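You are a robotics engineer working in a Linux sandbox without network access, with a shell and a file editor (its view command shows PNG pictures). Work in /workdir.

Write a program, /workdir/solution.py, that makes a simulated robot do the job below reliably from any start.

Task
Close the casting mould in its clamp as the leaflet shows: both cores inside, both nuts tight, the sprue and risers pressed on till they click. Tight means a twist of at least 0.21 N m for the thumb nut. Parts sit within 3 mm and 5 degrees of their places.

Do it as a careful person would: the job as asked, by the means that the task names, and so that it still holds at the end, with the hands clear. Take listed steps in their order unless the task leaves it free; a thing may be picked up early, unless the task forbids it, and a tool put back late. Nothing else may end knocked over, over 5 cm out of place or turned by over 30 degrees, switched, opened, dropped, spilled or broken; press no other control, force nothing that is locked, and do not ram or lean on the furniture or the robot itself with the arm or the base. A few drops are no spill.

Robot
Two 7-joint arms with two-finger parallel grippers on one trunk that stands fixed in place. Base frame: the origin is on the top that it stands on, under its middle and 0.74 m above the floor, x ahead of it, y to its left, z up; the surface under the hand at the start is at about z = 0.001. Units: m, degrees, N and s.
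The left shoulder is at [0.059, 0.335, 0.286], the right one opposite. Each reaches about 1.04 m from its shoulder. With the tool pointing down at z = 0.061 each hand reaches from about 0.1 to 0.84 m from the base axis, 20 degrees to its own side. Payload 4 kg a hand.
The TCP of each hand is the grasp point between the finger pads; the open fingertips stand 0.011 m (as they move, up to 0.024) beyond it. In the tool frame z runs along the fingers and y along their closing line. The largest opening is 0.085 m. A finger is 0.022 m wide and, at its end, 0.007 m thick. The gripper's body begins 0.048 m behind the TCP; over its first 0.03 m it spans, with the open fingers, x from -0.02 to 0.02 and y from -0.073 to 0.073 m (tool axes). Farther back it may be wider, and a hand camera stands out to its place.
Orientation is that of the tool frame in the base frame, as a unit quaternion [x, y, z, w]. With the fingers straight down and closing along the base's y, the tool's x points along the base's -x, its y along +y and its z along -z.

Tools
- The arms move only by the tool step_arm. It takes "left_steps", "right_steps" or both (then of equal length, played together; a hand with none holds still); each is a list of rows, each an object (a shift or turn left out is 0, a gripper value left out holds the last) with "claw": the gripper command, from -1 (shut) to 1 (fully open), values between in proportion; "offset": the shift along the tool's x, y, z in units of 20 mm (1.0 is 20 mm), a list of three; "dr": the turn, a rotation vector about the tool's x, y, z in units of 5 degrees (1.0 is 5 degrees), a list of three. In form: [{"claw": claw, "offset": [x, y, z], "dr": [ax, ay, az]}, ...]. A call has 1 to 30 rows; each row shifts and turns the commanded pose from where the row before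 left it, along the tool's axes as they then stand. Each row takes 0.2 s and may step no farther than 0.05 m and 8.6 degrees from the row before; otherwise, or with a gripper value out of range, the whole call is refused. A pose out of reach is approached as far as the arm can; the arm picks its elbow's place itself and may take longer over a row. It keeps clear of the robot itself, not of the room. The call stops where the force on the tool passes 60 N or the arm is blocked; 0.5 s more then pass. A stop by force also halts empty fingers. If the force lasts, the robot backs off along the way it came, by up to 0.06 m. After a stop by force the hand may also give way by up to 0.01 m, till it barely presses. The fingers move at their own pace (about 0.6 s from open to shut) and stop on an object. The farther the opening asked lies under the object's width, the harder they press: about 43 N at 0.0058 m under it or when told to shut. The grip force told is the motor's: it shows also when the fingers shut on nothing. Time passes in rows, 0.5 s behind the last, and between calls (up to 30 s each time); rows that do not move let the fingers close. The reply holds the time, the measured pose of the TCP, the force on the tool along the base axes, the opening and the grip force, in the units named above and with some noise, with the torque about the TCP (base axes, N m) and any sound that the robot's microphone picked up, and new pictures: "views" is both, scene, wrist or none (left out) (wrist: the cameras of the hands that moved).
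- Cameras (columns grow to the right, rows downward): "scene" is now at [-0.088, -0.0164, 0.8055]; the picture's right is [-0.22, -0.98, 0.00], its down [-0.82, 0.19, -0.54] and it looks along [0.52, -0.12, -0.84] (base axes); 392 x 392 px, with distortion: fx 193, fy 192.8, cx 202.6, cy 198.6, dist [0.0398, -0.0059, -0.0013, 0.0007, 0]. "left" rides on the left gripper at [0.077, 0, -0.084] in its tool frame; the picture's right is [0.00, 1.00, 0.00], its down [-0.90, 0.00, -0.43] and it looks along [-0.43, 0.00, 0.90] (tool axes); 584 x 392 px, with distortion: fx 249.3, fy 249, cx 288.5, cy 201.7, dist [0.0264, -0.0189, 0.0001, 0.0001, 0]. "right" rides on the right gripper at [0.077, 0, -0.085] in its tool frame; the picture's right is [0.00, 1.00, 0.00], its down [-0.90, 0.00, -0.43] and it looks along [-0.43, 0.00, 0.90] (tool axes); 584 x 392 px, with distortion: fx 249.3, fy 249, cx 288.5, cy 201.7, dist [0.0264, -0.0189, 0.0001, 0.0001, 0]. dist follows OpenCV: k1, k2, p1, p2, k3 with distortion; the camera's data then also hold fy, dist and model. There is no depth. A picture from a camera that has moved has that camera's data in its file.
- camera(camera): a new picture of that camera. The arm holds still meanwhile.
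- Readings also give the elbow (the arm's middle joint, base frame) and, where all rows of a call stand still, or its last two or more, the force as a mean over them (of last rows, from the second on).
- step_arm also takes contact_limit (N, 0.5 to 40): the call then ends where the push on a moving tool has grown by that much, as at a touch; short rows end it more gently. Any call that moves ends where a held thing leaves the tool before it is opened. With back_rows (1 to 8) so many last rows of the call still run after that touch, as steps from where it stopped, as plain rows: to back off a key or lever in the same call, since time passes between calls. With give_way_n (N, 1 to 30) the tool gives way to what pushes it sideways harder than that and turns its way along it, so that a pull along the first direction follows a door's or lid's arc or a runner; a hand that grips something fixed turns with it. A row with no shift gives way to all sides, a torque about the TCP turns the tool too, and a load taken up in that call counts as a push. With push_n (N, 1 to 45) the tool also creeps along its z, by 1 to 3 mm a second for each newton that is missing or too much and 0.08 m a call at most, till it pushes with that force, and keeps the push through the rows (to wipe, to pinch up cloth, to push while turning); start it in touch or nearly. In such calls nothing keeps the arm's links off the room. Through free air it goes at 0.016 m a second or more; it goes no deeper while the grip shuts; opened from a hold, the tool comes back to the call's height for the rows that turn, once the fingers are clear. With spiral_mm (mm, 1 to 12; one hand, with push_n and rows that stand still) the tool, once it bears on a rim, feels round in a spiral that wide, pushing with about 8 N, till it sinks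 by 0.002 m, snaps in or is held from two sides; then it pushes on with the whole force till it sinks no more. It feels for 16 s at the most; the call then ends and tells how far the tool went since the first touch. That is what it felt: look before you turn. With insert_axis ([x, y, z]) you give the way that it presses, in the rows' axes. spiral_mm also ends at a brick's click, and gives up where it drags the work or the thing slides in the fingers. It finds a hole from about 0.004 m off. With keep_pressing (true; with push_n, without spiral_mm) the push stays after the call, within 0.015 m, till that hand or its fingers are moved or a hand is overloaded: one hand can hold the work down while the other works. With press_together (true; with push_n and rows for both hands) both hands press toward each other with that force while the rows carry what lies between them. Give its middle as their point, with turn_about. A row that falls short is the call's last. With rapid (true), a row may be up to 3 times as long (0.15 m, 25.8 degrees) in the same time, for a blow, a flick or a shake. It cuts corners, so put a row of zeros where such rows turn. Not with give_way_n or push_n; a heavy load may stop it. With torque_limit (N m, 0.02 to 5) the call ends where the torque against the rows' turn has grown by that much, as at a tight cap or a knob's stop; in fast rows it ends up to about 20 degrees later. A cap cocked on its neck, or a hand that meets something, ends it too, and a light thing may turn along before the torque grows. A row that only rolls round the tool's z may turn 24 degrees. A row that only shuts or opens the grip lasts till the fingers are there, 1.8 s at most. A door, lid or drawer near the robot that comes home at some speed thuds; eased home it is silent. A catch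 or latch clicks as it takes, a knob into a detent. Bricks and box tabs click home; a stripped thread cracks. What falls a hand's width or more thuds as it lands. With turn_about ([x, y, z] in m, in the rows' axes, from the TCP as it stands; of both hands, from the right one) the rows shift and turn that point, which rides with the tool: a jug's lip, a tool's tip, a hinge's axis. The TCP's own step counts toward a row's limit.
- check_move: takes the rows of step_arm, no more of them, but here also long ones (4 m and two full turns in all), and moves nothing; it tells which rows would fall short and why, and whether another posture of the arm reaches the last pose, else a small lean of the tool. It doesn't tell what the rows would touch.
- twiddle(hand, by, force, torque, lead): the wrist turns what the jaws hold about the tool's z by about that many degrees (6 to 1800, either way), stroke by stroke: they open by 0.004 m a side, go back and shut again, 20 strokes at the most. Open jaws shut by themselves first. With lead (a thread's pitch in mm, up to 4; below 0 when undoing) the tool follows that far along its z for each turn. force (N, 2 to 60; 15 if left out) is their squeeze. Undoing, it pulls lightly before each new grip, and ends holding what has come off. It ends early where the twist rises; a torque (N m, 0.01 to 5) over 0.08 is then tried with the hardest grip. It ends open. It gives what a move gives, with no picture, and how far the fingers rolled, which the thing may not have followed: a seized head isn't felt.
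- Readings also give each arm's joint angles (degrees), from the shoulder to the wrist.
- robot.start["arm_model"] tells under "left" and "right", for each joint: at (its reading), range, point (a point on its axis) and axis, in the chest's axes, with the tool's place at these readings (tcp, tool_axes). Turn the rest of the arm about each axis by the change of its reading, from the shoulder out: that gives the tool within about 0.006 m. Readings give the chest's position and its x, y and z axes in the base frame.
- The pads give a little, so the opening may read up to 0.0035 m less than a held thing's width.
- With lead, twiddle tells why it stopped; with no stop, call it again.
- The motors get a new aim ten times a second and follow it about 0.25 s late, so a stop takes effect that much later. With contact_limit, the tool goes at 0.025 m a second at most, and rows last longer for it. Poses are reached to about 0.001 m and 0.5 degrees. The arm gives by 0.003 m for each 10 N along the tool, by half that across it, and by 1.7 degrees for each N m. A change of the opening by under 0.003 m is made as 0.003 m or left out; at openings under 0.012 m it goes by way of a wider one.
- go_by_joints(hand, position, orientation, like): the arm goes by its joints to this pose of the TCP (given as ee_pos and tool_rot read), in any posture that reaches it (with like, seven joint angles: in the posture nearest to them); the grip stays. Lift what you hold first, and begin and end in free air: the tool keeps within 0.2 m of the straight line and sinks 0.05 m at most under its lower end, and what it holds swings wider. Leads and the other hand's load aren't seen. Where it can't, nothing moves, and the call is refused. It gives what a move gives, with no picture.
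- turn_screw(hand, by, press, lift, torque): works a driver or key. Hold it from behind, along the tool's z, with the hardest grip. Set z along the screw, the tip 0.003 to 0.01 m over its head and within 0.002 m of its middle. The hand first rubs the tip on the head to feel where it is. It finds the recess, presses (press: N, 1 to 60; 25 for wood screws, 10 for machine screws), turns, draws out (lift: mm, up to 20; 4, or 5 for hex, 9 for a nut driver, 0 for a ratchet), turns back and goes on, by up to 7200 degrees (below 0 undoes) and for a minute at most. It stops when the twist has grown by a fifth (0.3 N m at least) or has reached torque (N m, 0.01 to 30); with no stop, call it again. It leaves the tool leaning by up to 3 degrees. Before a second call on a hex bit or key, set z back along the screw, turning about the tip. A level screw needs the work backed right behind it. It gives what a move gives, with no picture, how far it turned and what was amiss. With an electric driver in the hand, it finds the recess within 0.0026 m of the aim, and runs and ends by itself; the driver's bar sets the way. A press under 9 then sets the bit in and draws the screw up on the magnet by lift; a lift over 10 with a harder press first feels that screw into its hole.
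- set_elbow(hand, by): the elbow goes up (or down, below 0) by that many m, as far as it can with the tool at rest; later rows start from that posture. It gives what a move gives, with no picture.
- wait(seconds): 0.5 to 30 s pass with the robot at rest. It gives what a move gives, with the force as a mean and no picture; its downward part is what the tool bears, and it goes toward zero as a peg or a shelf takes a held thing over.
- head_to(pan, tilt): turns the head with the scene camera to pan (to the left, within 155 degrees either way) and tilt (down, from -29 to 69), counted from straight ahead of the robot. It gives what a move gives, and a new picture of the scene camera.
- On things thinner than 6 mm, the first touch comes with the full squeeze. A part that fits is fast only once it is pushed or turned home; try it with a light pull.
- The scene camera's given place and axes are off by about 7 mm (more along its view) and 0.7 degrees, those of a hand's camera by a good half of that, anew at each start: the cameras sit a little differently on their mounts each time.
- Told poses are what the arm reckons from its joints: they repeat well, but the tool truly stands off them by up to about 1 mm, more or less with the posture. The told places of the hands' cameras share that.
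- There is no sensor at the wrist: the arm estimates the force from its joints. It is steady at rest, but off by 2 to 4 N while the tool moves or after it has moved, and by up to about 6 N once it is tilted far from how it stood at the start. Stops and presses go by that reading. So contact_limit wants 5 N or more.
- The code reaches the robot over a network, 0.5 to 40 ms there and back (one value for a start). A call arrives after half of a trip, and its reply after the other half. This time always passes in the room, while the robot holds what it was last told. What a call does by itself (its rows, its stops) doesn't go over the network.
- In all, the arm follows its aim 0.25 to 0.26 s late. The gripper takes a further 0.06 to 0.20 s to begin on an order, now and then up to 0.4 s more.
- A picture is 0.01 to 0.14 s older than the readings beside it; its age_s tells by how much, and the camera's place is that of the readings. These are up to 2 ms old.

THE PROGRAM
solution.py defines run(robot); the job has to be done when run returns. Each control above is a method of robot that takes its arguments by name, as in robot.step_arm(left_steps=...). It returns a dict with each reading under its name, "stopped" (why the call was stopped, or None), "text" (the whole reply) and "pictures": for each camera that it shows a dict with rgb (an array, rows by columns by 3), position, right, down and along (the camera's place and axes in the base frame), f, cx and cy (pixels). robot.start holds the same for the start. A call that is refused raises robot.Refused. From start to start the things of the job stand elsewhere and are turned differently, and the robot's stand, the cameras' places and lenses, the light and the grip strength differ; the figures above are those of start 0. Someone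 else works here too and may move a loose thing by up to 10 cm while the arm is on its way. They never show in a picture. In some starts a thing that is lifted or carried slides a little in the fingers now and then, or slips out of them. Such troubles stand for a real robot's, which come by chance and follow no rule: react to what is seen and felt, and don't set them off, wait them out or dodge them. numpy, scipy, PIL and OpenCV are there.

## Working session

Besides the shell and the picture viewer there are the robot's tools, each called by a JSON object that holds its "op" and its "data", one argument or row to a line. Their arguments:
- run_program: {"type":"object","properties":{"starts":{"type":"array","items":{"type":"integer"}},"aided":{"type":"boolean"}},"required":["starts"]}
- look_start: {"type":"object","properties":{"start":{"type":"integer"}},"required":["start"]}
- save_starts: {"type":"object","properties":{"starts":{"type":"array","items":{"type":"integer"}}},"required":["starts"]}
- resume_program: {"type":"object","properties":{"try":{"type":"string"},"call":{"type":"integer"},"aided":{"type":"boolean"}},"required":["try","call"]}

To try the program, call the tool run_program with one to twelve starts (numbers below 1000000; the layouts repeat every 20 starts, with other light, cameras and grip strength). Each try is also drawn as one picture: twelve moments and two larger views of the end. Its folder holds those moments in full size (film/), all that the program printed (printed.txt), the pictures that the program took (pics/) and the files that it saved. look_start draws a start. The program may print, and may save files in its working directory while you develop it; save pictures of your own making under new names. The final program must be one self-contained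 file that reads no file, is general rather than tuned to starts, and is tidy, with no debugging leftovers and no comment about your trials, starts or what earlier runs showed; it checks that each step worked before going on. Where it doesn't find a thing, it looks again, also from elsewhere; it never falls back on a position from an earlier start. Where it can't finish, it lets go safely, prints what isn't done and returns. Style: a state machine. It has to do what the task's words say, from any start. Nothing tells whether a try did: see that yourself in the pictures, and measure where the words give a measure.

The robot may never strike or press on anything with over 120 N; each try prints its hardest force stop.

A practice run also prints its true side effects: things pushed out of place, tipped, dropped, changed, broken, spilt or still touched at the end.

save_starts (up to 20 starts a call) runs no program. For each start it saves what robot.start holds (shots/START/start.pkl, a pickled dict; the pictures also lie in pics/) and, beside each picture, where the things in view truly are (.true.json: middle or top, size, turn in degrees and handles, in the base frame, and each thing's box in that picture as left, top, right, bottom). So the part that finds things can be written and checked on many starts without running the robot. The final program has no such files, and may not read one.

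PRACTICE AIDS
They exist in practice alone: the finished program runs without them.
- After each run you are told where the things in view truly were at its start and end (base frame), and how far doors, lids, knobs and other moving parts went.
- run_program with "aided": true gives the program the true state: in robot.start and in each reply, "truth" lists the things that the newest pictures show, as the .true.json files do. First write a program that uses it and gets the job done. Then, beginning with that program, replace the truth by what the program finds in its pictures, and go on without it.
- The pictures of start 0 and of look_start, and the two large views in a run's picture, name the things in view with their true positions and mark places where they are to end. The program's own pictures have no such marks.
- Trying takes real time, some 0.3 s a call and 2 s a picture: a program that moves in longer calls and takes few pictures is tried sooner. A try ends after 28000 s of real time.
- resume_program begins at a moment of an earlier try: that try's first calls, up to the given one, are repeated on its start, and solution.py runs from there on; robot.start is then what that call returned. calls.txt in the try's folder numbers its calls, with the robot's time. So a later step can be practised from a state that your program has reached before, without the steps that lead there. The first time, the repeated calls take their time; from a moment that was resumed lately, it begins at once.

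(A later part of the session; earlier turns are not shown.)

```bash
cd /workdir; sed -n 1,300p dev/s70_job.py
```

```text
# ---------------------------------------------------------------- the job

@dataclass
class Step:
    """A step of the leaflet. Lengths are in mm."""
    part: Part
    base: int          # the earlier step whose part carries it; 0 is the clamp
    seat: tuple        # its foot in that part's frame
    entry: float       # how far over the seat it first meets something
    proud: float = 0   # how far over the seat it stops until it is screwed or pressed home
    clicks: bool = False

    def seat_on(self, base):
        return base.pose @ frame(np.array(self.seat) * MM)

    @property
    def rise(self):
        """How far over the seat it is when this step is done, in m."""
        return 0 if self.clicks else self.proud * MM


STEPS = [
    None,
    Step(LOWER, 0, (0, 0, 10), 6),
    Step(CORE, 1, (12, 0, 12), 6),
    Step(CORE, 1, (-12, 0, 12), 6),
    Step(UPPER, 1, (0, 0, 19.5), 12),
    Step(BAR, 0, (0, 0, 58), 23.3),
    Step(NUT, 0, (58, 0, 68), 13.3, 8),
    Step(NUT, 0, (-58, 0, 68), 13.3, 8),
    Step(SPRUE, 5, (0, 0, 10), 8, 1, True),
    Step(RISER, 5, (27, 0, 10), 7, 1, True),
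    Step(RISER, 5, (-27, 0, 10), 7, 1, True),
]
PITCH = 1.25 * MM
TIGHT = (0.35, 0.5)  # N m at which a stroke stops, the more the firmer the grip; 0.21 is asked
MAX_TROUBLES = 12    # at one step
MAX_PLANS = 20       # at one step


class Job:
    """The state machine. Each state is a method that returns the next state.

    prepare -> find_clamp -> next_step
    next_step -> survey, or run_down -> tighten -> next_step, or finish
    survey -> examine -> choose -> approach -> grasp -> carry
    carry -> set_down -> examine      (a part that first has to be moved or stood up)
    carry -> align -> insert -> release -> check or press -> accept -> next_step
    Any trouble leads to recover, and too much of it at one step to give_up.
    """

    def __init__(self, robot):
        self.robot = robot
        readings = dict(robot.start)
        self.arms = [Arm(robot, readings, name) for name in ("left", "right")]
        self.bench = None
        self.target = None      # the loose thing being worked on
        self.move = None        # what is to be done with it
        self.views = []         # close views of it
        self.held = None        # its pose in the tool frame while it is held
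        self.placed = None      # a part that was let go in its seat and is yet to be checked
        self.doubted = []       # places where what the survey saw could not be found or taken
        self.nuts_tight = False
        self.troubles = self.plans = 0

    def run(self):
        state = self.prepare
        while state:
            try:
                state = state()
            except (Trouble, self.robot.Refused) as trouble:
                self.troubles += 1
                print(f"{state.__name__}: {trouble}")
                if state == self.give_up:
                    break
                state = self.recover if self.troubles < MAX_TROUBLES else self.give_up
        self.report()

    # ------------------------------------------------------------ helpers

    @property
    def step(self):
        return STEPS[len(self.bench.built)]

    @property
    def seat(self):
        return self.step.seat_on(self.bench.built[self.step.base])

    def step_done(self):
        self.bench.update()
        self.troubles, self.plans, self.doubted = 0, 0, []
        return self.next_step

    def doubts(self, thing):
        return sum(np.linalg.norm(thing.middle - place) < 0.02 for place in self.doubted)

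    def moves(self, thing):
        return self.bench.plan(thing, self.seat if thing.part is self.step.part else None, self.arm)

    def travel(self, goal):
        load = None if self.held is None else apply(self.held, self.target.part.shape.skin)
        self.arm.move(self.bench.route(self.arm, self.arm.pose, goal, self.arm.read("opening"), load))

    def use(self, arm):
        """Work with this arm from now on; the other one waits out of its way."""
        if arm is not self.arm:
            self.travel(self.arm.rest)
            self.arm = arm

    def look_from(self, poses_for, first):
        """Take a picture from the first pose that an arm can reach; None if there is none."""
        self.bench.update()
        for arm in sorted(self.arms, key=lambda arm: arm is not first):
            for pose in [pose for pose in poses_for(arm) if arm.strain(pose) < np.inf][:4]:
                self.use(arm)
                way = self.bench.route(arm, arm.pose, pose, arm.read("opening"))
                if arm.can_move(way):
                    arm.move(way, tolerance=0.05)
                    arm.grip(WIDE)
                    return arm.look()
        return None

    def gripping(self):
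        """Whether the jaws are pressing on something as wide as the part."""
        missing = self.move.width - self.arm.read("opening")
        return -3.5 * MM < missing < 4.5 * MM and self.arm.read("finger_force") > 5

    def check_grip(self):
        if not self.gripping():
            raise Trouble(f"the {self.target.part.name} is not between the fingers")

    def squeezed(self):
        """The held part as it looks between the jaws."""
        part = self.target.part
        if part.soft and self.move.width < part.width + 2 * MM:
            return replace(part, shape=part.shape.narrowed(self.arm.read("opening") / part.width))
        return part

    def watch_held(self):
        """Look whether the part has slid in the fingers."""
        self.check_grip()
        view = self.arm.look()
        down = -unit(view.tool[2, :3] + (self.target.pose @ self.move.grasp)[2, :3])
        self.held = follow_slide(view, self.squeezed(), self.held, down, bodies(self.bench.built))
        return view

    def height_over_seat(self):
        return (self.arm.pose @ self.held)[2, 3] - self.seat[2, 3]

    def let_go(self):
        self.arm.grip(self.move.width + 9 * MM)
        self.held = None

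    def put_back(self):
        """Carry the held part back to where it was taken, to take it afresh."""
        self.move = replace(self.move, goal=self.target.pose, into_seat=False)
        return self.carry

    # ------------------------------------------------------------ states: getting one's bearings

    def prepare(self):
        for arm in self.arms:
            arm.grip(WIDE)
            arm.go_home()
        return self.find_clamp

    def find_clamp(self):
        for arm, x, y in zip(self.arms * 3, (0.33, 0.33, 0.3, 0.3, 0.4, 0.4), (0, 0, 0.15, -0.15, 0.1, -0.1)):
            self.arm = arm
            arm.move([tool_pose([x, y, 0.33], 180)])
            found = distinct(search(arm.look(), CLAMP, grid(x - 0.18, x + 0.18, y - 0.3, y + 0.3, 4 * MM)))
            for clamp in found[:2]:
                if clamp.score > 0.2 and self.calibrate(clamp.pose):
                    return self.step_done()
            self.arm.go_home()
        raise Trouble("the clamp is nowhere to be seen")

    def calibrate(self, clamp):
        """Measure the mat, then each hand's camera on the bare clamp. Tells whether it is the clamp."""
        clamp = frame([*clamp[:2, 3], TABLE], heading(clamp))
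        self.arm.move([tool_pose(clamp[:3, 3] + [-0.02, 0, 0.32], 180)])
        edges = find_mat(self.arm.look(), Bench.square(clamp))
        if edges is None:
            return False
        self.bench, first = Bench(self.arms, clamp, edges), self.arm
        for arm in sorted(self.arms, key=lambda arm: arm is not first):
            self.use(arm)
            views = []
            for twist, height in ((50, 0.15), (135, 0.12), (225, 0.15), (310, 0.12))[::-arm.side]:
                self.travel(arm.above(clamp[:3, 3] + UP * height, twist) @ frame([-0.02, 0, 0]))
                views.append(arm.look())
            mount, seen, support = fit_mount(views, clamp)
            if support < 0.5:
                self.bench = None
                return False
            clamp = seen if arm is first else clamp
            arm.mount, arm.offset = mount, arm.offset + clamp[:3, 3] - seen[:3, 3]
        self.bench = Bench(self.arms, clamp, edges)
        return True

    def next_step(self):
        built = self.bench.built
        if not self.nuts_tight and sum(thing.part is NUT for thing in built) == 2:
            return self.run_down
        return self.survey if len(built) < len(STEPS) else self.finish

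    def survey(self):
        """Find the loose parts, looking from further places until the next one shows."""
        bench, wanted, found = self.bench, self.step.part, []
        needed = [step.part for step in STEPS[len(bench.built):]]
        vantages = [(-0.02, 0, 0.32, 180), (-0.04, 0.16, 0.22, 180), (-0.04, -0.16, 0.22, 180),
                    (0.03, 0.16, 0.22, 90), (0.03, -0.16, 0.22, 270), (-0.1, 0, 0.22, 180),
                    (0, 0.3, 0.25, 180), (0, -0.3, 0.25, 180)]
        for number, (x, y, z, yaw) in enumerate(vantages):
            poses = [tool_pose(apply(bench.centre, [x, y, z]), yaw + turn) for turn in (0, 30, -30)]
            view = self.look_from(lambda arm: poses,
                                  min(self.arms, key=lambda arm: arm.strain(poses[0]) + 40 * (arm is not self.arm)))
            if view is None:
                continue
            places = bench.places(bench.area(0.16 if number else 0.05, 3 * MM))
            for part in dict.fromkeys(needed):
                for thing in search(view, part, places, bodies(bench.built)):
                    thing.score -= bench.unlikely(thing) + 0.12 * self.doubts(thing)
                    found.append(thing)
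            found = distinct(found)
            bench.loose = [thing for thing in found if thing.score > 0.25]
            choices = [thing for thing in bench.loose if self.hemmed_in(thing)]
            choices += [thing for thing in found if thing.part is wanted and thing.score > 0.5 - 0.08 * number]
            if choices:
                self.target = choices[0]
                return self.examine
        raise Trouble(f"no {wanted.name} is to be seen")

    def hemmed_in(self, thing):
        """Whether a later part lies so near the clamp that it should be moved before the mould is in the way."""
        built = self.bench.built[:1]
        near = np.abs(apply(inv(built[0].pose), thing.middle)[:2]) < [0.13, 0.09]
        if thing.part is self.step.part or thing.score < 0.5 or self.doubts(thing) or not near.all():
            return False
        *earlier, last = STEPS[1:max(n for n in range(1, len(STEPS)) if STEPS[n].part is thing.part) + 1]
        for step in earlier:
            built.append(Thing(step.part, step.seat_on(built[step.base])))
        later = copy(self.bench)
        later.built, later.loose = built, [thing]
        then = next((move.cost for move in later.plan(thing, last.seat_on(built[last.base]), self.arm)), np.inf)
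        return then > 280 and any(move.cost < then - 40 for move in self.moves(thing))

    def examine(self):
        """Make sure of the thing from close by, from the side on which it is likely to be taken."""
        bench, seen = self.bench, self.target
        move = next(self.moves(seen), None)
        arm = move.arm if move else min(self.arms, key=lambda arm: arm.strain(arm.above(seen.middle)))
        twist = (arm.polar(seen.pose @ move.grasp)[2] if move else 180) + 100 * self.doubts(seen)
        view = self.look_from(lambda arm: bench.vantages(arm, seen, twist), arm)
        places, covers = bench.places(grid(-0.03, 0.03, -0.03, 0.03, 2 * MM) + seen.middle), bodies(bench.built)
        rivals = () if view is None else (NUT, SPRUE) if seen.part in (NUT, SPRUE) else (seen.part,)
        found = distinct([thing for part in rivals for thing in search(view, part, places, covers)])
        found = [thing for thing in found if thing.part is seen.part and thing.score - bench.unlikely(thing) > 0.35]
        if not found:
            self.doubted.append(seen.middle)
            raise Trouble(f"no {seen.part.name} where one was expected")
        self.target, self.views = min(found, key=lambda thing: np.linalg.norm(thing.middle - seen.middle)), [view]
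        bench.loose = [self.target] + [thing for thing in bench.loose if thing is not seen and self.borne_out(thing)]
        return self.choose

    def borne_out(self, thing):
        """Whether a sighting still stands after the close look at the target."""
        view, covers = self.views[0], bodies(self.bench.built + [self.target])
        if len(distinct([thing, self.target])) < 2:
            return False
        if thing.score > 0.5 or view.shows(thing.corners, covers).mean() < 0.5:
            return True
        return refine([view], thing, (3, 0.7, 0.3, 8), covers, (8, 4, 2, 1.5)).score > 0.15

    def choose(self):
        """Pick the best move that its arm can carry out."""
        self.plans += 1
        for move in self.moves(self.target) if self.plans < MAX_PLANS else ():
            self.use(move.arm)
            if self.bench.feasible(self.target, move):
                self.move = move
                return self.approach
        self.doubted.append(self.target.middle)
        raise Trouble(f"no way to take the {self.target.part.name}")

    # ------------------------------------------------------------ states: taking and carrying

    def approach(self):
        """Bring the open fingers over the thing and look whether it is still there."""
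        bench, move, thing = self.bench, self.move, self.target
        bench.update()
        self.arm.grip(move.opening)
        tool = thing.pose @ move.grasp
        rise = thing.corners[:, 2].max() + 0.01 - apply(tool, fingers(move.opening).skin)[:, 2].min()
        self.travel(shifted(tool, UP * rise))
        view, covers = self.arm.look(), bodies(bench.built + bench.loose, thing)
        there = refine([view], thing, (2, 0.5, 0.05, 3), covers, (5, 3, 1.5))
```

```bash
cd /workdir; sed -n 300,570p dev/s70_job.py; cat dev/x_debug.py; cat dev/lib.py dev/show.py
```

```text
        there = refine([view], thing, (2, 0.5, 0.05, 3), covers, (5, 3, 1.5))
        self.views.append(view)
        level, free = (refine(self.views, there, spread, covers) for spread in ((1, 1, 0.05, 2), (2, 2, 6, 2)))
        best = free if free.support > level.support + 0.1 else level
        if best.support < 0.75 * there.support:
            best, self.views = there, [view]
        if best.support < SURE:
            raise Trouble(f"the {thing.part.name} is no longer where it was")
        before, thing.pose = thing.corners, best.pose
        if np.linalg.norm(thing.corners - before, axis=1).max() > 3 * MM:
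            return self.choose
        self.arm.settle(shifted(thing.pose @ move.grasp, UP * rise), tolerance=0.7 * MM, tries=2)
        return self.grasp

    def grasp(self):
        """Close the fingers on the thing and see how it sits in them while its height is still known."""
        arm, thing, grasp = self.arm, self.target, self.move.grasp
        depth = (thing.pose @ grasp)[2, 3]
        arm.lift(depth - arm.pose[2, 3], 5 * MM, contact_limit=9)
        if arm.pose[2, 3] > depth + 2 * MM:
            raise Trouble(f"the fingers met something on the way down to the {thing.part.name}")
        arm.grip(0)
        self.check_grip()
        self.bench.loose.remove(thing)
        self.bench.update()
        off = apply(inv(arm.pose), thing.middle) - apply(inv(thing.pose @ grasp), thing.middle)
        self.held = fit_held(arm.look(), self.squeezed(), shifted(inv(grasp), off * [1, 0, 1]),
                             [1, 0.7, 0.15, 0.15, 0.15, 0.3], bodies(self.bench.built + self.bench.loose))
        return self.carry

    def carry(self):
        self.arm.lift(0.015)
        self.check_grip()
        clearance = 0.012 + (self.step.entry * MM if self.move.into_seat else 0.004)
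        self.travel(shifted(self.move.goal @ inv(self.held), UP * clearance))
        return self.align if self.move.into_seat else self.set_down

    def set_down(self):
        """Put the thing on the table at the goal of its move."""
        self.watch_held()
        arm, thing = self.arm, Thing(self.target.part, self.move.goal)
        tool = thing.pose @ inv(self.held)
        arm.settle(shifted(tool, UP * 0.012), tolerance=1.5 * MM, tries=2)
        spare = apply(tool, fingers(self.move.width).skin)[:, 2].min() - TABLE - 0.5 * MM
        arm.lift(tool[2, 3] - min(spare, MM) - arm.pose[2, 3], 3 * MM, contact_limit=7)
        self.let_go()
        self.target = thing
        self.bench.loose.append(thing)
        return self.examine if thing.part is self.step.part else self.survey

    # ------------------------------------------------------------ states: fitting a part

    def align(self):
        """Line the part up over its seat, going by a picture that shows them both."""
        built, step = self.bench.built, self.step
        view = self.watch_held()
        if np.linalg.norm(turn_between(self.held, inv(self.move.grasp))) > 5:
            return self.put_back()
        base = built[step.base]
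        base = refine([view], base, (0.4, 0.1, 0.02, 0.4), bodies(built, base) + [(step.part.shape, view.tool @ self.held)])
        goal = step.seat_on(base) @ inv(self.seat) @ self.move.goal
        self.arm.settle(shifted(goal @ inv(self.held), UP * (step.entry + 3) * MM), self.held[:3, 3])
        return self.insert

    def insert(self):
        """Lower the part into its seat; if it stops short, push it, and then feel for the way in."""
        def too_high():
            return self.height_over_seat() > proud + 1.5 * MM

        arm, proud = self.arm, self.step.proud * MM
        arm.clicked = False
        arm.lift(proud - 4 * MM - self.height_over_seat(), 2 * MM, contact_limit=6)
        for feel in ({}, {"spiral_mm": 3}):
            if too_high():
                arm.play([{}] * 3, push_n=10, **feel)
                self.watch_held()
        if too_high() or not self.gripping():
            raise Trouble(f"the {self.step.part.name} did not go into its seat")
        return self.release

    def release(self):
        arm, step = self.arm, self.step
        self.let_go()
        self.placed = Thing(step.part, shifted(self.move.goal, UP * step.rise))
        self.bench.loose.append(self.placed)
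        top = self.seat[2, 3] + step.part.height + step.proud * MM
        arm.lift(top + 0.012 - arm.pose[2, 3] + fingertip(step.part.width), 0.01)
        if step.clicks:
            return self.accept if arm.clicked else self.press
        return self.check

    def press(self):
        """Press on the part's top with the fingertips, ever harder and then rocking it, until it clicks."""
        arm, part = self.arm, self.step.part
        opening = 14 * MM if part is SPRUE else 0
        aside = 0.1 * (self.seat - self.bench.built[self.step.base].pose)[:3, 3] * [1, 1, 0]
        top = arm.pose
        top[:3, 3] = self.seat[:3, 3] + aside + UP * (part.height + fingertip(opening))
        arm.grip(opening)
        arm.settle(shifted(top, UP * 8 * MM), tolerance=0.6 * MM, tries=2)
        arm.lift(-10 * MM, 2 * MM, contact_limit=6)
        touch = arm.pose
        pushes = [(force, 0) for force in (10, 15, 20, 25, 30, 35, 40, 45, 45)]
        pushes += [(45, aim) for aim in circle(2.4 * MM, sides=6)]
        for force, aim in pushes if touch[2, 3] < top[2, 3] + 3 * MM else ():
            if not arm.clicked:
                back = aim - apply(inv(touch), arm.pose[:3, 3])[:2]
                arm.play([{"offset": [*(back / 0.02).tolist(), 0]}, {}, {}], push_n=force)
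        arm.lift(0.02, 0.01)
        arm.grip(part.width + 9 * MM)
        return self.accept if arm.clicked else self.check

    def check(self):
        """See that the part sits where it should, from further sides if need be; if not, take it off again."""
        bench, step, placed = self.bench, self.step, self.placed
        views, covers = [self.arm.look()], bodies(bench.built)
        for twist in (110, 250, None):
            if not step.clicks and (sits(views[-1:], placed, covers) or sits(views, placed, covers)):
                return self.accept
            if twist:
                views += filter(None, [self.look_from(lambda arm: bench.vantages(arm, placed, twist), self.arm)])
        self.placed = None
        seen = refine(views, placed, (4, 4, 10, 10), covers, (8, 5, 3, 1.5))
        if seen.support < SURE:
            raise Trouble(f"the {step.part.name} is not in its seat")
        print(f"check: the {step.part.name} is not home")
        placed.pose, self.target, self.views = seen.pose, placed, views
        return self.choose

    def accept(self):
        self.bench.loose.remove(self.placed)
        self.bench.built.append(Thing(self.step.part, shifted(self.seat, UP * self.step.rise)))
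        self.placed = None
        return self.step_done()

    # ------------------------------------------------------------ states: the nuts

    @property
    def nuts(self):
        return [thing for thing in self.bench.built if thing.part is NUT]

    def over_nut(self, nut):
        """The tool at the nut, wound back for a stroke."""
        return self.arm.above(nut.pose[:3, 3] + UP * (NUT.tips + MM + fingertip(NUT.width)), 315)

    def reach_nut(self, nut):
        self.bench.update()
        self.travel(shifted(self.over_nut(nut), UP * 0.02))
        self.arm.grip(NUT.width + 9 * MM)
        self.arm.settle(shifted(self.over_nut(nut), UP * 0.015), tolerance=0.5 * MM, tries=2)
        self.arm.lift(-0.015, 5 * MM, contact_limit=9)

    def nut_height(self, nut):
        """The nut's height as a picture tells it: good for a difference, less so in itself."""
        view, covers = self.arm.look(), bodies(self.bench.built, nut)
        tries = [refine([view], Thing(NUT, nut.pose @ frame(yaw=yaw)), (0.3, 3, 0.05, 10), covers, (5, 3, 2, 1.5))
                 for yaw in (0, 10, 20)]
        best = max(tries, key=lambda thing: thing.support)
        if best.support < SURE:
            raise Trouble("a nut is not where it should be")
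        return best.pose[2, 3]

    def turn_nut(self, nut, angle, squeeze, speed):
        """One stroke from where the fingers are. Tells how far it went and whether the twist stopped it."""
        arm = self.arm
        arm.grip(NUT.width - squeeze)
        if not NUT.width - 3 * MM < arm.read("opening") < NUT.width + 2.5 * MM:
            raise Trouble("the fingers missed the nut")
        twist, count = arm.polar(arm.pose)[2], int(angle / speed) + 1
        row = {"dr": [0, 0, angle / count / 5], "offset": [0, 0, PITCH * angle / count / 360 / 0.02]}
        limit = float(np.clip(0.0105 * arm.read("finger_force"), *TIGHT))
        stopped = arm.play([row] * count, torque_limit=limit)["stopped"]
        turned = twist - arm.polar(arm.pose)[2]
        arm.grip(NUT.width + 9 * MM)
        nut.pose[2, 3] = max(nut.pose[2, 3] - PITCH * turned / 360, STEPS[6].seat_on(self.bench.built[0])[2, 3])
        return turned, "torque" in str(stopped)

    def wind_back(self, nut):
        back = 315 - self.arm.polar(self.arm.pose)[2]
        count = int(abs(back) / 23) + 1
        self.arm.play([{"dr": [0, 0, -back / count / 5]}] * count)
        self.arm.settle(self.over_nut(nut), tolerance=0.6 * MM, tries=2)

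    def run_down(self):
        """Spin both nuts down to just over the bar, so that neither levers it up."""
        level = STEPS[6].seat_on(self.bench.built[0])[2, 3] + 1.1 * MM
        self.use(min(self.arms, key=lambda arm: max(arm.strain(arm.above(nut.middle)) for nut in self.nuts)
                     + 10 * (arm is not self.arm)))
        for nut in self.nuts[::-1]:
            if nut.pose[2, 3] < level + 0.1 * MM:
                continue
            self.reach_nut(nut)
            reckoned, seen = nut.pose[2, 3], self.nut_height(nut)
            for _ in range(10):
                angle = min(270, 45 * round((nut.pose[2, 3] - level) / PITCH * 8))
                if angle > 0:
                    self.turn_nut(nut, angle, 3 * MM, 23)
                    self.wind_back(nut)
            sunk = seen - self.nut_height(nut)
            self.arm.lift(0.025)
            if sunk < reckoned - nut.pose[2, 3] - 2 * MM:
                nut.pose[2, 3] = reckoned - sunk
                raise Trouble("a nut did not follow its thread all the way")
        return self.tighten

    def tighten(self):
        """Turn the nuts by turns until each stands the twist again and again without giving."""
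        firm = 0
        for turn in range(30):
            nut = self.nuts[turn % 2]
            self.reach_nut(nut)
            turned, stopped = self.turn_nut(nut, 135, NUT.width, 10)
            again = 0
            if stopped:
                again, stopped = self.turn_nut(nut, 60, NUT.width, 5)
            self.arm.lift(0.025)
            firm = firm + 1 if stopped and again < 30 else 0
            if firm >= 3 and turned < 55:
                for nut in self.nuts:
                    nut.pose[2, 3] = STEPS[6].seat_on(self.bench.built[0])[2, 3]
                self.nuts_tight = True
                return self.step_done()
        raise Trouble("the nuts do not come tight")

    # ------------------------------------------------------------ states: trouble and the end

    def recover(self):
        """Get clear, try again with what is still held or put it back, and take a fresh look."""
        arm = self.arm
        if self.bench is None:
            return self.prepare
        if self.held is not None and self.gripping():
            if self.move.into_seat:
                arm.lift(max(0, self.step.entry * MM - self.height_over_seat()))
            return self.carry if self.move.into_seat and self.troubles % 3 else self.put_back()
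        self.held = None
        arm.grip(arm.read("opening") + 8 * MM)
        arm.lift(0.04)
        if self.troubles % 3 == 0:
            arm.go_home()
        return self.check if self.placed else self.next_step

    def finish(self):
        self.travel(self.arm.rest)
        return None

    def give_up(self):
        """Put down what is held and take the hand away."""
        if self.held is not None:
            self.travel(shifted(self.target.pose @ inv(self.held), UP * 0.015))
            self.arm.lift(-0.015, 3 * MM, contact_limit=8)
            self.held = None
        self.arm.grip(self.arm.read("opening") + 9 * MM)
        self.arm.lift(0.04)
        self.arm.go_home()
        return None

    def report(self):
        done = len(self.bench.built) if self.bench else 1
        missing = [f"{step.part.name} not fitted" for step in STEPS[done:]] + ["nuts not tight"] * (not self.nuts_tight)
        print("Not done: " + "; ".join(missing) if missing else "The mould is closed.")


def run(robot):
    Job(robot).run()


# ================================================================ DEV ONLY
import pickle, time, os, traceback
np.set_printoptions(precision=2, suppress=True, linewidth=200)
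DBG = dict(n=0, job=None, state='', last=None)
import builtins
_LOG = None
_TN = {'lower mould half': 'lower mould half', 'core': 'window core', 'upper mould half': 'upper mould half', 'clamp bar': 'clamp bar', 'thumb nut': 'thumb nut', 'riser': 'vent riser', 'sprue': 'pouring sprue'}
def _log(*a):
    global _LOG
    _LOG = _LOG or open('log.txt', 'w')
    builtins.print('%6.1f' % DBG['job'].arms[0].readings['t'], *a, file=_LOG, flush=True)
def print(*a):
    _log('!!', *a); builtins.print('%.0f' % DBG['job'].arms[0].readings['t'], *a)
def _pose(p):
    return '[%.1f %.1f %.1f] y%.1f l%.1f' % (*(p[:3, 3] * 1e3), wrap(tool_yaw(p)), lean(p))
def _true(view, part, pose):
    ts = [t for t in (getattr(view, 'truth', None) or []) if t['name'] == _TN.get(part.name)]
    if not ts: return ''
    m = Thing(part, pose).middle
    t = min(ts, key=lambda t: np.linalg.norm(np.array(t['centre']) - m))
    return 'TRUE-est %s tilt %s' % ((np.array(t['centre']) - m) * 1e3, t.get('tilt'))
def _mark(view, part, pose):
    if hasattr(view, 'file'):
        view.items.append((part.name, pose)); _save(view)
def _save(v):
    pickle.dump(dict(rgb=v.rgb, focal=v.focal, centre=v.centre, dist=v.dist, camera=v.camera, tool=v.tool, opening=v.opening, items=v.items, truth=v.truth, built=v.built), open(v.file, 'wb'))
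_look = Arm.look
def look(self):
    v = _look(self); v.file = 'v%03d_%s_%s.pkl' % (DBG['n'], DBG['state'], self.name[0]); DBG['n'] += 1
    v.items = []; v.built = [(t.part.name, t.pose) for t in DBG['job'].bench.built] if DBG['job'].bench else []; v.opening = self.read('opening'); v.truth = self.readings.get('truth'); _save(v); DBG['last'] = v; return v
Arm.look = look
_call = Arm.call
def call(self, method, **kw):
    r = _call(self, method, **kw)
    opts = {k: v for k, v in kw.items() if k in ('contact_limit', 'push_n', 'spiral_mm', 'torque_limit', 'give_way_n')}
    extra = [l[:200] for l in r['text'].split('\n') if not l.startswith(('left_', 'right_', 'chest', 'head', 't:', 'truth')) and 'joints allow' not in l] if method != 'camera' else []
    if opts or r['stopped'] or r.get('heard'):
        _log('     ', opts, _pose(self.pose), 'F', self.read('force'), 'T', self.read('ft_torque'), 'op', self.read('opening'), self.read('finger_force'), r.get('heard') or '', ' | '.join(e.split('; the commanded')[0] for e in extra))
        if r.get('heard') and 'snap' not in str(r['heard']): print('heard', r['heard'], DBG['state'])
    return r
Arm.call = call
_move = Arm.move
def move(self, goals, **k):
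    start = self.pose
    try:
        _move(self, goals, **k)
        if np.linalg.norm(self.pose[:3, 3] - goals[-1][:3, 3]) > 0.006: _log('    short (tolerated)', _pose(goals[-1]), 'at', _pose(self.pose), self.read('joint angles'), [l for l in self.readings['text'].split('\n') if not l.startswith(('left_', 'right_', 'chest', 'head', 't:', 'truth'))])
    except Trouble:
        _log('    SHORT', _pose(start), self.polar(start), '->', [_pose(g) for g in goals], self.polar(goals[-1]), 'at', _pose(self.pose), self.read('joint angles'), self.read('elbow'), [l for l in self.readings['text'].split('\n') if not l.startswith(('left_', 'right_', 'chest', 'head', 't:', 'truth'))]); raise
Arm.move = move
_can = Arm.can_move
def can(self, goals):
    ok = _can(self, goals)
    if not ok: _log('    cannot', self.name[0], _pose(goals[-1]))
    return ok
Arm.can_move = can
def _held(name, f):
    def g(view, part, held, *a, **k):
        outer = not DBG.get('inheld'); DBG['inheld'] = True
        h = f(view, part, held, *a, **k)
        if outer:
            DBG['inheld'] = False; _mark(view, part, view.tool @ h)
            _log('    ' + name, h[:3, 3] * 1e3, 'change', (h[:3, 3] - held[:3, 3]) * 1e3, turn_between(np.eye(4), h @ inv(held)), view.file[:4], _true(view, part, view.tool @ h))
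            if name == 'slide' and np.linalg.norm(h[:3, 3] - held[:3, 3]) > 1.5 * MM: print('slide', part.name, np.round((h[:3, 3] - held[:3, 3]) * 1e3, 1), view.file[:4])
        return h
    return g
fit_held = _held('held', fit_held); follow_slide = _held('slide', follow_slide)
_refine = refine
def refine(views, thing, spread, *a, **k):
    r = _refine(views, thing, spread, *a, **k)
    if not DBG.get('quiet'):
        _log('    fit%d %s %.2f/%.2f' % (len(views), thing.part.name[:5], r.score, r.support), _pose(r.pose), 'moved', (r.middle - thing.middle) * 1e3, views[-1].file[:4], _true(views[-1], thing.part, r.pose)); _mark(views[-1], thing.part, r.pose)
    return r
_search = search
def search(*a, **k):
    DBG['quiet'] = True; r = _search(*a, **k); DBG['quiet'] = False; return r
_fit_mount = fit_mount
def fit_mount(views, clamp):
    r = _fit_mount(views, clamp); _log('    mount', r[0][:3, 3] * 1e3, turn_between(views[0].mount, r[0]), _pose(r[1]), '%.2f' % r[2]); return r
def _dump(j):
    b = j.bench
    pickle.dump(dict(mounts=[a.mount for a in j.arms], offsets=[a.offset for a in j.arms], arm=j.arms.index(j.arm), edges=(b.near, b.far, b.right, b.left), built=[(t.part.name, t.pose) for t in b.built], tight=j.nuts_tight), open('state_%07.1f.pkl' % j.arms[0].readings['t'], 'wb'))
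def _restore(j, f):
    d = pickle.load(open(f, 'rb')); P = {p.name: p for p in (CLAMP, LOWER, CORE, UPPER, BAR, NUT, SPRUE, RISER)}
    for a, m, o in zip(j.arms, d['mounts'], d['offsets']): a.mount, a.offset = m, o
    j.arm = j.arms[d['arm']]; j.bench = Bench(j.arms, d['built'][0][1], d['edges']); j.bench.built = [Thing(P[n], p) for n, p in d['built']]; j.bench.update(); j.nuts_tight = d['tight']
def _wrap(name):
    f = getattr(Job, name)
    def g(self):
        DBG['state'] = name; t0 = time.process_time()
        if name == 'next_step': _dump(self)
        else: _log(name, self.arm.name[0], self.step.part.name if self.bench and len(self.bench.built) < len(STEPS) else '')
        r = f(self)
        if name == 'find_clamp': _log('    mat', np.array([self.bench.near, self.bench.far, self.bench.right, self.bench.left]) * 1e3)
        if name == 'survey':
            _log('    loose', ', '.join('%s %.2f (%.0f %.0f) l%.0f' % (t.part.name[:5], t.score, *t.middle[:2] * 1e3, lean(t.pose)) for t in self.bench.loose), 'cpu %.1f' % (time.process_time() - t0), DBG['last'].file[:4])
            for t in self.bench.loose: _mark(DBG['last'], t.part, t.pose)
        if name == 'examine':
            _mark(DBG['last'], self.target.part, self.target.pose)
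            _log('    target %s %.2f' % (self.target.part.name[:5], self.target.score), _pose(self.target.pose), 'cpu %.1f' % (time.process_time() - t0), DBG['last'].file[:4], _true(DBG['last'], self.target.part, self.target.pose))
        if name == 'choose':
            m = self.move
            _log('    plan', m.arm.name[0], 'cost %.0f op %.0f' % (m.cost, m.opening * 1e3), 'tw %.0f>%.0f' % (m.arm.polar(self.target.pose @ m.grasp)[2], m.arm.polar(m.goal @ m.grasp)[2]), 'tilt %.0f' % (180 - lean(self.target.pose @ m.grasp)), 'seat' if m.into_seat else _pose(m.goal), 'cpu %.1f' % (time.process_time() - t0))
        if name in ('insert',): _log('    over seat %.2f' % (self.height_over_seat() * 1e3))
        return r
    g.__name__ = name; setattr(Job, name, g)
for _n in 'prepare find_clamp next_step survey examine choose approach grasp carry set_down align insert press release check run_down tighten recover finish give_up'.split():
    _wrap(_n)
RESUME = None
def run(robot):
    j = DBG['job'] = Job(robot)
    if RESUME:
        _restore(j, RESUME); j.prepare = j.next_step
    j.run()
import sys,glob,time,pickle
sys.path.insert(0,'/workdir/dev')
exec(''.join(open(f).read() for f in sorted(glob.glob('/workdir/dev/s[0-9]*.py'))))
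import show
show.View=View
from mont import mont
np.set_printoptions(precision=2,suppress=True,linewidth=200)
P={p.name:p for p in (CLAMP,LOWER,CORE,UPPER,BAR,NUT,SPRUE,RISER)}
TN={'lower mould half':LOWER,'window core':CORE,'upper mould half':UPPER,'clamp bar':BAR,'thumb nut':NUT,'vent riser':RISER,'pouring sprue':SPRUE}
def lv(pat):
    f=glob.glob('/workdir/runs/'+pat+'*')[0]; v=show.loadv(f); d=pickle.load(open(f,'rb'))
    v.built=[Thing(P[n],p) for n,p in d['built']]; v.truth=d['truth']; v.opening=d['opening']; return v
def ps(t): return '%s %.2f/%.2f %s y%.0f l%.1f'%(t.part.name[:5],t.score,t.support,t.middle*1e3,heading(t.pose),lean(t.pose))
import pickle,sys,glob
sys.path.insert(0,'/workdir/dev')
exec(''.join(open(f'/workdir/dev/{f}.py').read() for f in ('s10_geom','s20_parts','s30_view')))
from mont import mont
PARTS={p.name:p for p in (CLAMP,LOWER,CORE,UPPER,BAR,NUT,SPRUE,RISER)}
def loadv(f):
    d=pickle.load(open(f,'rb')); t=d['camera']
    v=View(dict(rgb=d['rgb'],f=d['focal'][0],fy=d['focal'][1],cx=d['centre'][0],cy=d['centre'][1],dist=d['dist'],right=t[:3,0],down=t[:3,1],along=t[:3,2],position=t[:3,3]),d['tool'],d.get('opening',0.05))
    v.camera=d['camera']; v.items=d['items']; v.name=f.split('/')[-1][:-4]; return v
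def overlay(v,items,size=380,pad=14,full=False,marks=True):
    P=[]
    for n,pose in items:
        sh=PARTS[n].shape; P.append(v.project(apply(pose,sh.samples[sh.seen_from(apply(inv(pose),v.eye)),:3])))
    if full or not P: x0,y0,x1,y1=0,0,*v.rgb.shape[1::-1]
    else:
        x0,y0=np.maximum(P[0].min(0)-pad,0).astype(int);x1,y1=(P[0].max(0)+pad).astype(int)
    im=v.rgb[y0:y1,x0:x1,::-1]
    if im.size==0: return np.zeros((size,size,3),np.uint8)
    s=size/max(im.shape[:2]); im=cv2.resize(im,None,fx=s,fy=s,interpolation=cv2.INTER_CUBIC)
    if marks:
      for i,px in enumerate(P):
        for p in px[::1 if s>2 else 2]: cv2.circle(im,tuple(np.round(((p-[x0,y0]+.5)*s-.5)*16).astype(int)),10,(255,255,0) if i==0 else (0,255,0),-1,cv2.LINE_AA,4)
    im=cv2.rotate(im,cv2.ROTATE_180); cv2.putText(im,getattr(v,'name',''),(3,14),0,0.45,(0,255,255),1); return im
if __name__=='__main__':
    import argparse
    a=argparse.ArgumentParser();a.add_argument('f',nargs='+');a.add_argument('-o',default='/workdir/a.png');a.add_argument('-c',type=int,default=4);a.add_argument('-s',type=int,default=340);a.add_argument('-p',type=int,default=20);a.add_argument('-F',action='store_true');a.add_argument('-n',action='store_true')
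    a=a.parse_args(); vs=[loadv(f) for f in a.f]
    mont([overlay(v,v.items,a.s,a.p,a.F,not a.n) for v in vs],a.o,a.c,rot=False)
```

```bash
cd /workdir; ls runs/024_start21 | head -80; cat runs/024_start21/printed.txt | head -40; grep -n "survey\|examine\|loose\|target\|!!" runs/024_start21/log.txt | tail -70
```

```text
calls.txt
film
film.png
log.txt
pics
printed.txt
solution.py
state_00062.2.pkl
state_00110.4.pkl
state_00149.1.pkl
state_00188.1.pkl
state_00227.2.pkl
state_00272.7.pkl
state_00336.1.pkl
state_00429.7.pkl
state_00520.6.pkl
state_00609.6.pkl
state_00708.6.pkl
state_00799.9.pkl
state_00885.3.pkl
state_00978.0.pkl
state_01075.6.pkl
state_01167.1.pkl
v000_find_clamp_l.pkl
v001_find_clamp_l.pkl
v002_find_clamp_l.pkl
v003_find_clamp_l.pkl
v004_find_clamp_l.pkl
v005_find_clamp_l.pkl
v006_find_clamp_r.pkl
v007_find_clamp_r.pkl
v008_find_clamp_r.pkl
v009_find_clamp_r.pkl
v010_survey_r.pkl
v011_examine_r.pkl
v012_approach_r.pkl
v013_grasp_r.pkl
v014_align_r.pkl
v015_insert_r.pkl
v016_check_r.pkl
v017_survey_r.pkl
v018_examine_r.pkl
v019_approach_r.pkl
v020_grasp_r.pkl
v021_align_r.pkl
v022_check_r.pkl
v023_survey_r.pkl
v024_examine_r.pkl
v025_approach_r.pkl
v026_grasp_r.pkl
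v027_align_r.pkl
v028_check_r.pkl
v029_survey_r.pkl
v030_examine_r.pkl
v031_approach_r.pkl
v032_grasp_r.pkl
v033_align_r.pkl
v034_insert_r.pkl
v035_check_r.pkl
v036_survey_r.pkl
v037_survey_r.pkl
v038_survey_r.pkl
v039_examine_l.pkl
v040_survey_l.pkl
v041_survey_r.pkl
v042_survey_r.pkl
v043_survey_l.pkl
v044_examine_l.pkl
v045_survey_l.pkl
v046_survey_r.pkl
v047_survey_r.pkl
v048_survey_l.pkl
v049_survey_l.pkl
v050_survey_l.pkl
v051_survey_l.pkl
v052_survey_l.pkl
v053_survey_r.pkl
v054_survey_r.pkl
v055_survey_l.pkl
v056_survey_l.pkl
99 slide lower mould half [0.  0.  6.4] v014
270 examine: no clamp bar where one was expected
333 examine: no clamp bar where one was expected
416 examine: no clamp bar where one was expected
512 survey: no clamp bar is to be seen
600 examine: no clamp bar where one was expected
700 examine: no clamp bar where one was expected
792 survey: no clamp bar is to be seen
877 examine: no clamp bar where one was expected
967 examine: no clamp bar where one was expected
1073 examine: no clamp bar where one was expected
1164 examine: no clamp bar where one was expected
1245 survey: no clamp bar is to be seen
1260 Not done: clamp bar not fitted; thumb nut not fitted; thumb nut not fitted; sprue not fitted; riser not fitted; riser not fitted; nuts not tight
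6:  62.2 survey r lower mould half
7:  68.9     loose upper 0.95 (351 229) l0, thumb 0.95 (162 40) l0, riser 0.94 (371 -44) l94, sprue 0.88 (306 -85) l90, riser 0.87 (374 95) l94, thumb 0.84 (178 169) l0, core 0.78 (210 -88) l0, lower 0.78 (186 305) l0, core 0.53 (108 52) l90, core 0.44 (155 381) l90, clamp 0.43 (110 -88) l0 cpu 7.6 v010
8:  68.9 examine r lower mould half
9:  80.7     target lower 0.92 [184.0 302.8 2.4] y149.2 l0.2 cpu 0.8 v011 TRUE-est [-0.02  0.18 -0.39] tilt 0
22:  99.2 !! slide lower mould half [0.  0.  6.4] v014
32: 110.4 survey r core
33: 115.2     loose upper 0.97 (351 229) l0, riser 0.95 (372 -44) l94, thumb 0.95 (162 40) l0, sprue 0.89 (306 -85) l90, riser 0.87 (373 95) l94, thumb 0.86 (177 169) l0, core 0.75 (210 -88) l0, clamp 0.42 (110 -89) l0, core 0.41 (161 383) l0, thumb 0.36 (116 53) l90 cpu 7.4 v017
34: 115.2 examine r core
36: 127.7     target core 0.92 [211.6 -89.0 1.8] y82.8 l0.1 cpu 0.4 v018 TRUE-est [-0.62 -0.02  0.69] tilt 0
56: 149.1 survey r core
57: 153.7     loose upper 0.95 (351 229) l0, thumb 0.94 (161 40) l0, riser 0.94 (371 -43) l94, sprue 0.88 (306 -85) l90, riser 0.85 (373 95) l94, thumb 0.84 (177 169) l0, core 0.54 (108 52) l90, clamp 0.45 (110 -89) l0, core 0.36 (154 380) l0 cpu 7.3 v023
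58: 153.7 examine r core
60: 166.6     target core 0.48 [109.9 51.1 2.0] y66.2 l0.0 cpu 0.9 v024 TRUE-est [ 0.06 -0.07 -1.46] tilt 13
80: 188.1 survey r upper mould half
81: 192.7     loose riser 0.96 (372 -44) l94, upper 0.95 (351 229) l0, thumb 0.95 (162 39) l0, sprue 0.90 (307 -85) l90, riser 0.83 (374 95) l94, thumb 0.83 (178 169) l0, clamp 0.39 (110 -89) l0 cpu 6.0 v029
82: 192.7 examine r upper mould half
83: 202.4     target upper 1.00 [350.1 229.3 2.5] y77.7 l0.0 cpu 0.7 v030 TRUE-est [-0.12  0.68 -0.76] tilt 0
105: 227.2 survey r clamp bar
106: 248.3     loose thumb 0.95 (161 40) l0, sprue 0.95 (308 -85) l90, riser 0.92 (371 -43) l94, thumb 0.90 (175 169) l0, riser 0.87 (372 94) l94, clamp 0.42 (110 -89) l0 cpu 17.8 v038
107: 248.3 examine r clamp bar
108: 270.0 !! examine: no clamp bar where one was expected
110: 272.7 survey l clamp bar
111: 324.2     loose sprue 0.94 (307 -85) l90, riser 0.91 (373 -42) l94, riser 0.91 (372 93) l94, thumb 0.89 (176 167) l0, thumb 0.86 (162 39) l0, thumb 0.37 (126 -29) l90, clamp 0.27 (108 -90) l0, thumb 0.25 (125 -150) l0 cpu 23.6 v043
112: 324.2 examine l clamp bar
113: 333.3 !! examine: no clamp bar where one was expected
115: 336.1 survey l clamp bar
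117: 415.6     loose sprue 0.94 (308 -85) l90, riser 0.89 (372 94) l94, riser 0.89 (373 -42) l94, thumb 0.88 (176 167) l0, thumb 0.87 (162 39) l0, thumb 0.36 (328 -201) l90, thumb 0.34 (124 -29) l90, thumb 0.33 (133 -154) l90, thumb 0.30 (122 -70) l0 cpu 40.0 v051
118: 415.6 examine l clamp bar
119: 415.6 !! examine: no clamp bar where one was expected
121: 429.7 survey l clamp bar
122: 511.5 !! survey: no clamp bar is to be seen
124: 520.6 survey l clamp bar
125: 600.2     loose sprue 0.95 (308 -85) l90, riser 0.91 (372 94) l94, riser 0.89 (373 -42) l94, thumb 0.87 (162 39) l0, thumb 0.86 (176 168) l0, thumb 0.37 (123 -29) l90, thumb 0.34 (328 -202) l90, thumb 0.29 (133 -154) l90, thumb 0.28 (122 -72) l0 cpu 42.0 v065
126: 600.2 examine l clamp bar
127: 600.2 !! examine: no clamp bar where one was expected
129: 609.6 survey l clamp bar
130: 689.8     loose sprue 0.94 (309 -84) l90, riser 0.93 (373 -42) l94, riser 0.92 (371 93) l94, thumb 0.84 (175 169) l0, thumb 0.81 (162 39) l0, thumb 0.35 (328 -202) l90, thumb 0.32 (131 -144) l90, thumb 0.30 (122 -112) l0, thumb 0.26 (122 -70) l0 cpu 43.0 v072
131: 689.8 examine l clamp bar
132: 699.7 !! examine: no clamp bar where one was expected
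134: 708.6 survey l clamp bar
135: 791.7 !! survey: no clamp bar is to be seen
137: 799.9 survey l clamp bar
138: 877.0     loose sprue 0.95 (308 -85) l90, riser 0.90 (373 -42) l94, riser 0.88 (372 94) l94, thumb 0.87 (176 167) l0, thumb 0.82 (163 39) l0, thumb 0.35 (328 -202) l90, thumb 0.33 (126 -29) l90, thumb 0.31 (130 -150) l0, thumb 0.29 (127 -100) l90 cpu 38.8 v087
139: 877.0 examine l clamp bar
140: 877.0 !! examine: no clamp bar where one was expected
142: 885.3 survey l clamp bar
143: 954.9     loose sprue 0.94 (308 -85) l90, thumb 0.92 (176 168) l0, riser 0.90 (372 94) l94, riser 0.90 (373 -43) l94, thumb 0.86 (162 39) l0, thumb 0.31 (123 -29) l90, thumb 0.27 (131 -148) l0 cpu 34.5 v093
144: 954.9 examine l clamp bar
145: 966.7 !! examine: no clamp bar where one was expected
147: 978.0 survey l clamp bar
148:1060.0     loose sprue 0.95 (308 -85) l90, riser 0.90 (373 -42) l94, riser 0.88 (372 93) l94, thumb 0.85 (175 168) l0, thumb 0.84 (163 39) l0, thumb 0.39 (328 -202) l90, thumb 0.36 (133 -142) l90, thumb 0.35 (127 -29) l90, thumb 0.29 (121 -112) l0 cpu 42.7 v101
149:1060.0 examine l clamp bar
150:1072.8 !! examine: no clamp bar where one was expected
152:1075.6 survey l clamp bar
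153:1154.4     loose sprue 0.94 (308 -85) l90, riser 0.90 (373 -43) l94, riser 0.90 (371 93) l94, thumb 0.87 (176 167) l0, thumb 0.87 (163 39) l0, thumb 0.36 (328 -202) l90, thumb 0.34 (133 -153) l90, thumb 0.32 (123 -29) l90, thumb 0.25 (316 423) l0 cpu 36.5 v109
154:1154.4 examine l clamp bar
155:1164.3 !! examine: no clamp bar where one was expected
157:1167.1 survey l clamp bar
158:1245.2 !! survey: no clamp bar is to be seen
160:1259.7 !! Not done: clamp bar not fitted; thumb nut not fitted; thumb nut not fitted; sprue not fitted; riser not fitted; riser not fitted; nuts not tight
```

View /workdir/start0/pics/000_scene.png

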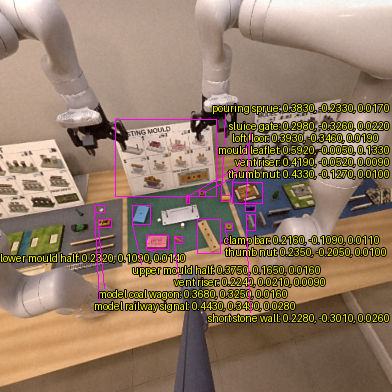

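```bash
cd /workdir; python3 dev/show.py runs/024_start21/v036* runs/024_start21/v038* runs/024_start21/v039* runs/024_start21/v044* -c 2 -s 640 -F; sed -n 104,116p runs/024_start21/log.txt
```

```text
 227.2     fit1 upper 0.89/0.89 [288.1 95.0 31.5] y89.8 l0.3 moved [ 0.03  0.15 -0.02] v035 TRUE-est [-0.2   1.    0.27] tilt 0
 227.2 survey r clamp bar
 248.3     loose thumb 0.95 (161 40) l0, sprue 0.95 (308 -85) l90, riser 0.92 (371 -43) l94, thumb 0.90 (175 169) l0, riser 0.87 (372 94) l94, clamp 0.42 (110 -89) l0 cpu 17.8 v038
 248.3 examine r clamp bar
 270.0 !! examine: no clamp bar where one was expected
 270.0 recover l clamp bar
 272.7 survey l clamp bar
 324.2     loose sprue 0.94 (307 -85) l90, riser 0.91 (373 -42) l94, riser 0.91 (372 93) l94, thumb 0.89 (176 167) l0, thumb 0.86 (162 39) l0, thumb 0.37 (126 -29) l90, clamp 0.27 (108 -90) l0, thumb 0.25 (125 -150) l0 cpu 23.6 v043
 324.2 examine l clamp bar
 333.3 !! examine: no clamp bar where one was expected
 333.3 recover l clamp bar
 336.1 survey l clamp bar
 357.6     short (tolerated) [246.9 254.5 222.0] y-180.0 l180.0 at [251.1 253.7 217.0] y179.5 l179.5 [81.6, 47.6, 24.7, 52.7, -18.1, 83.4, -62.5] ["right joints allow a turn about the tool's z of: [120.0, -260.0]"]
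```

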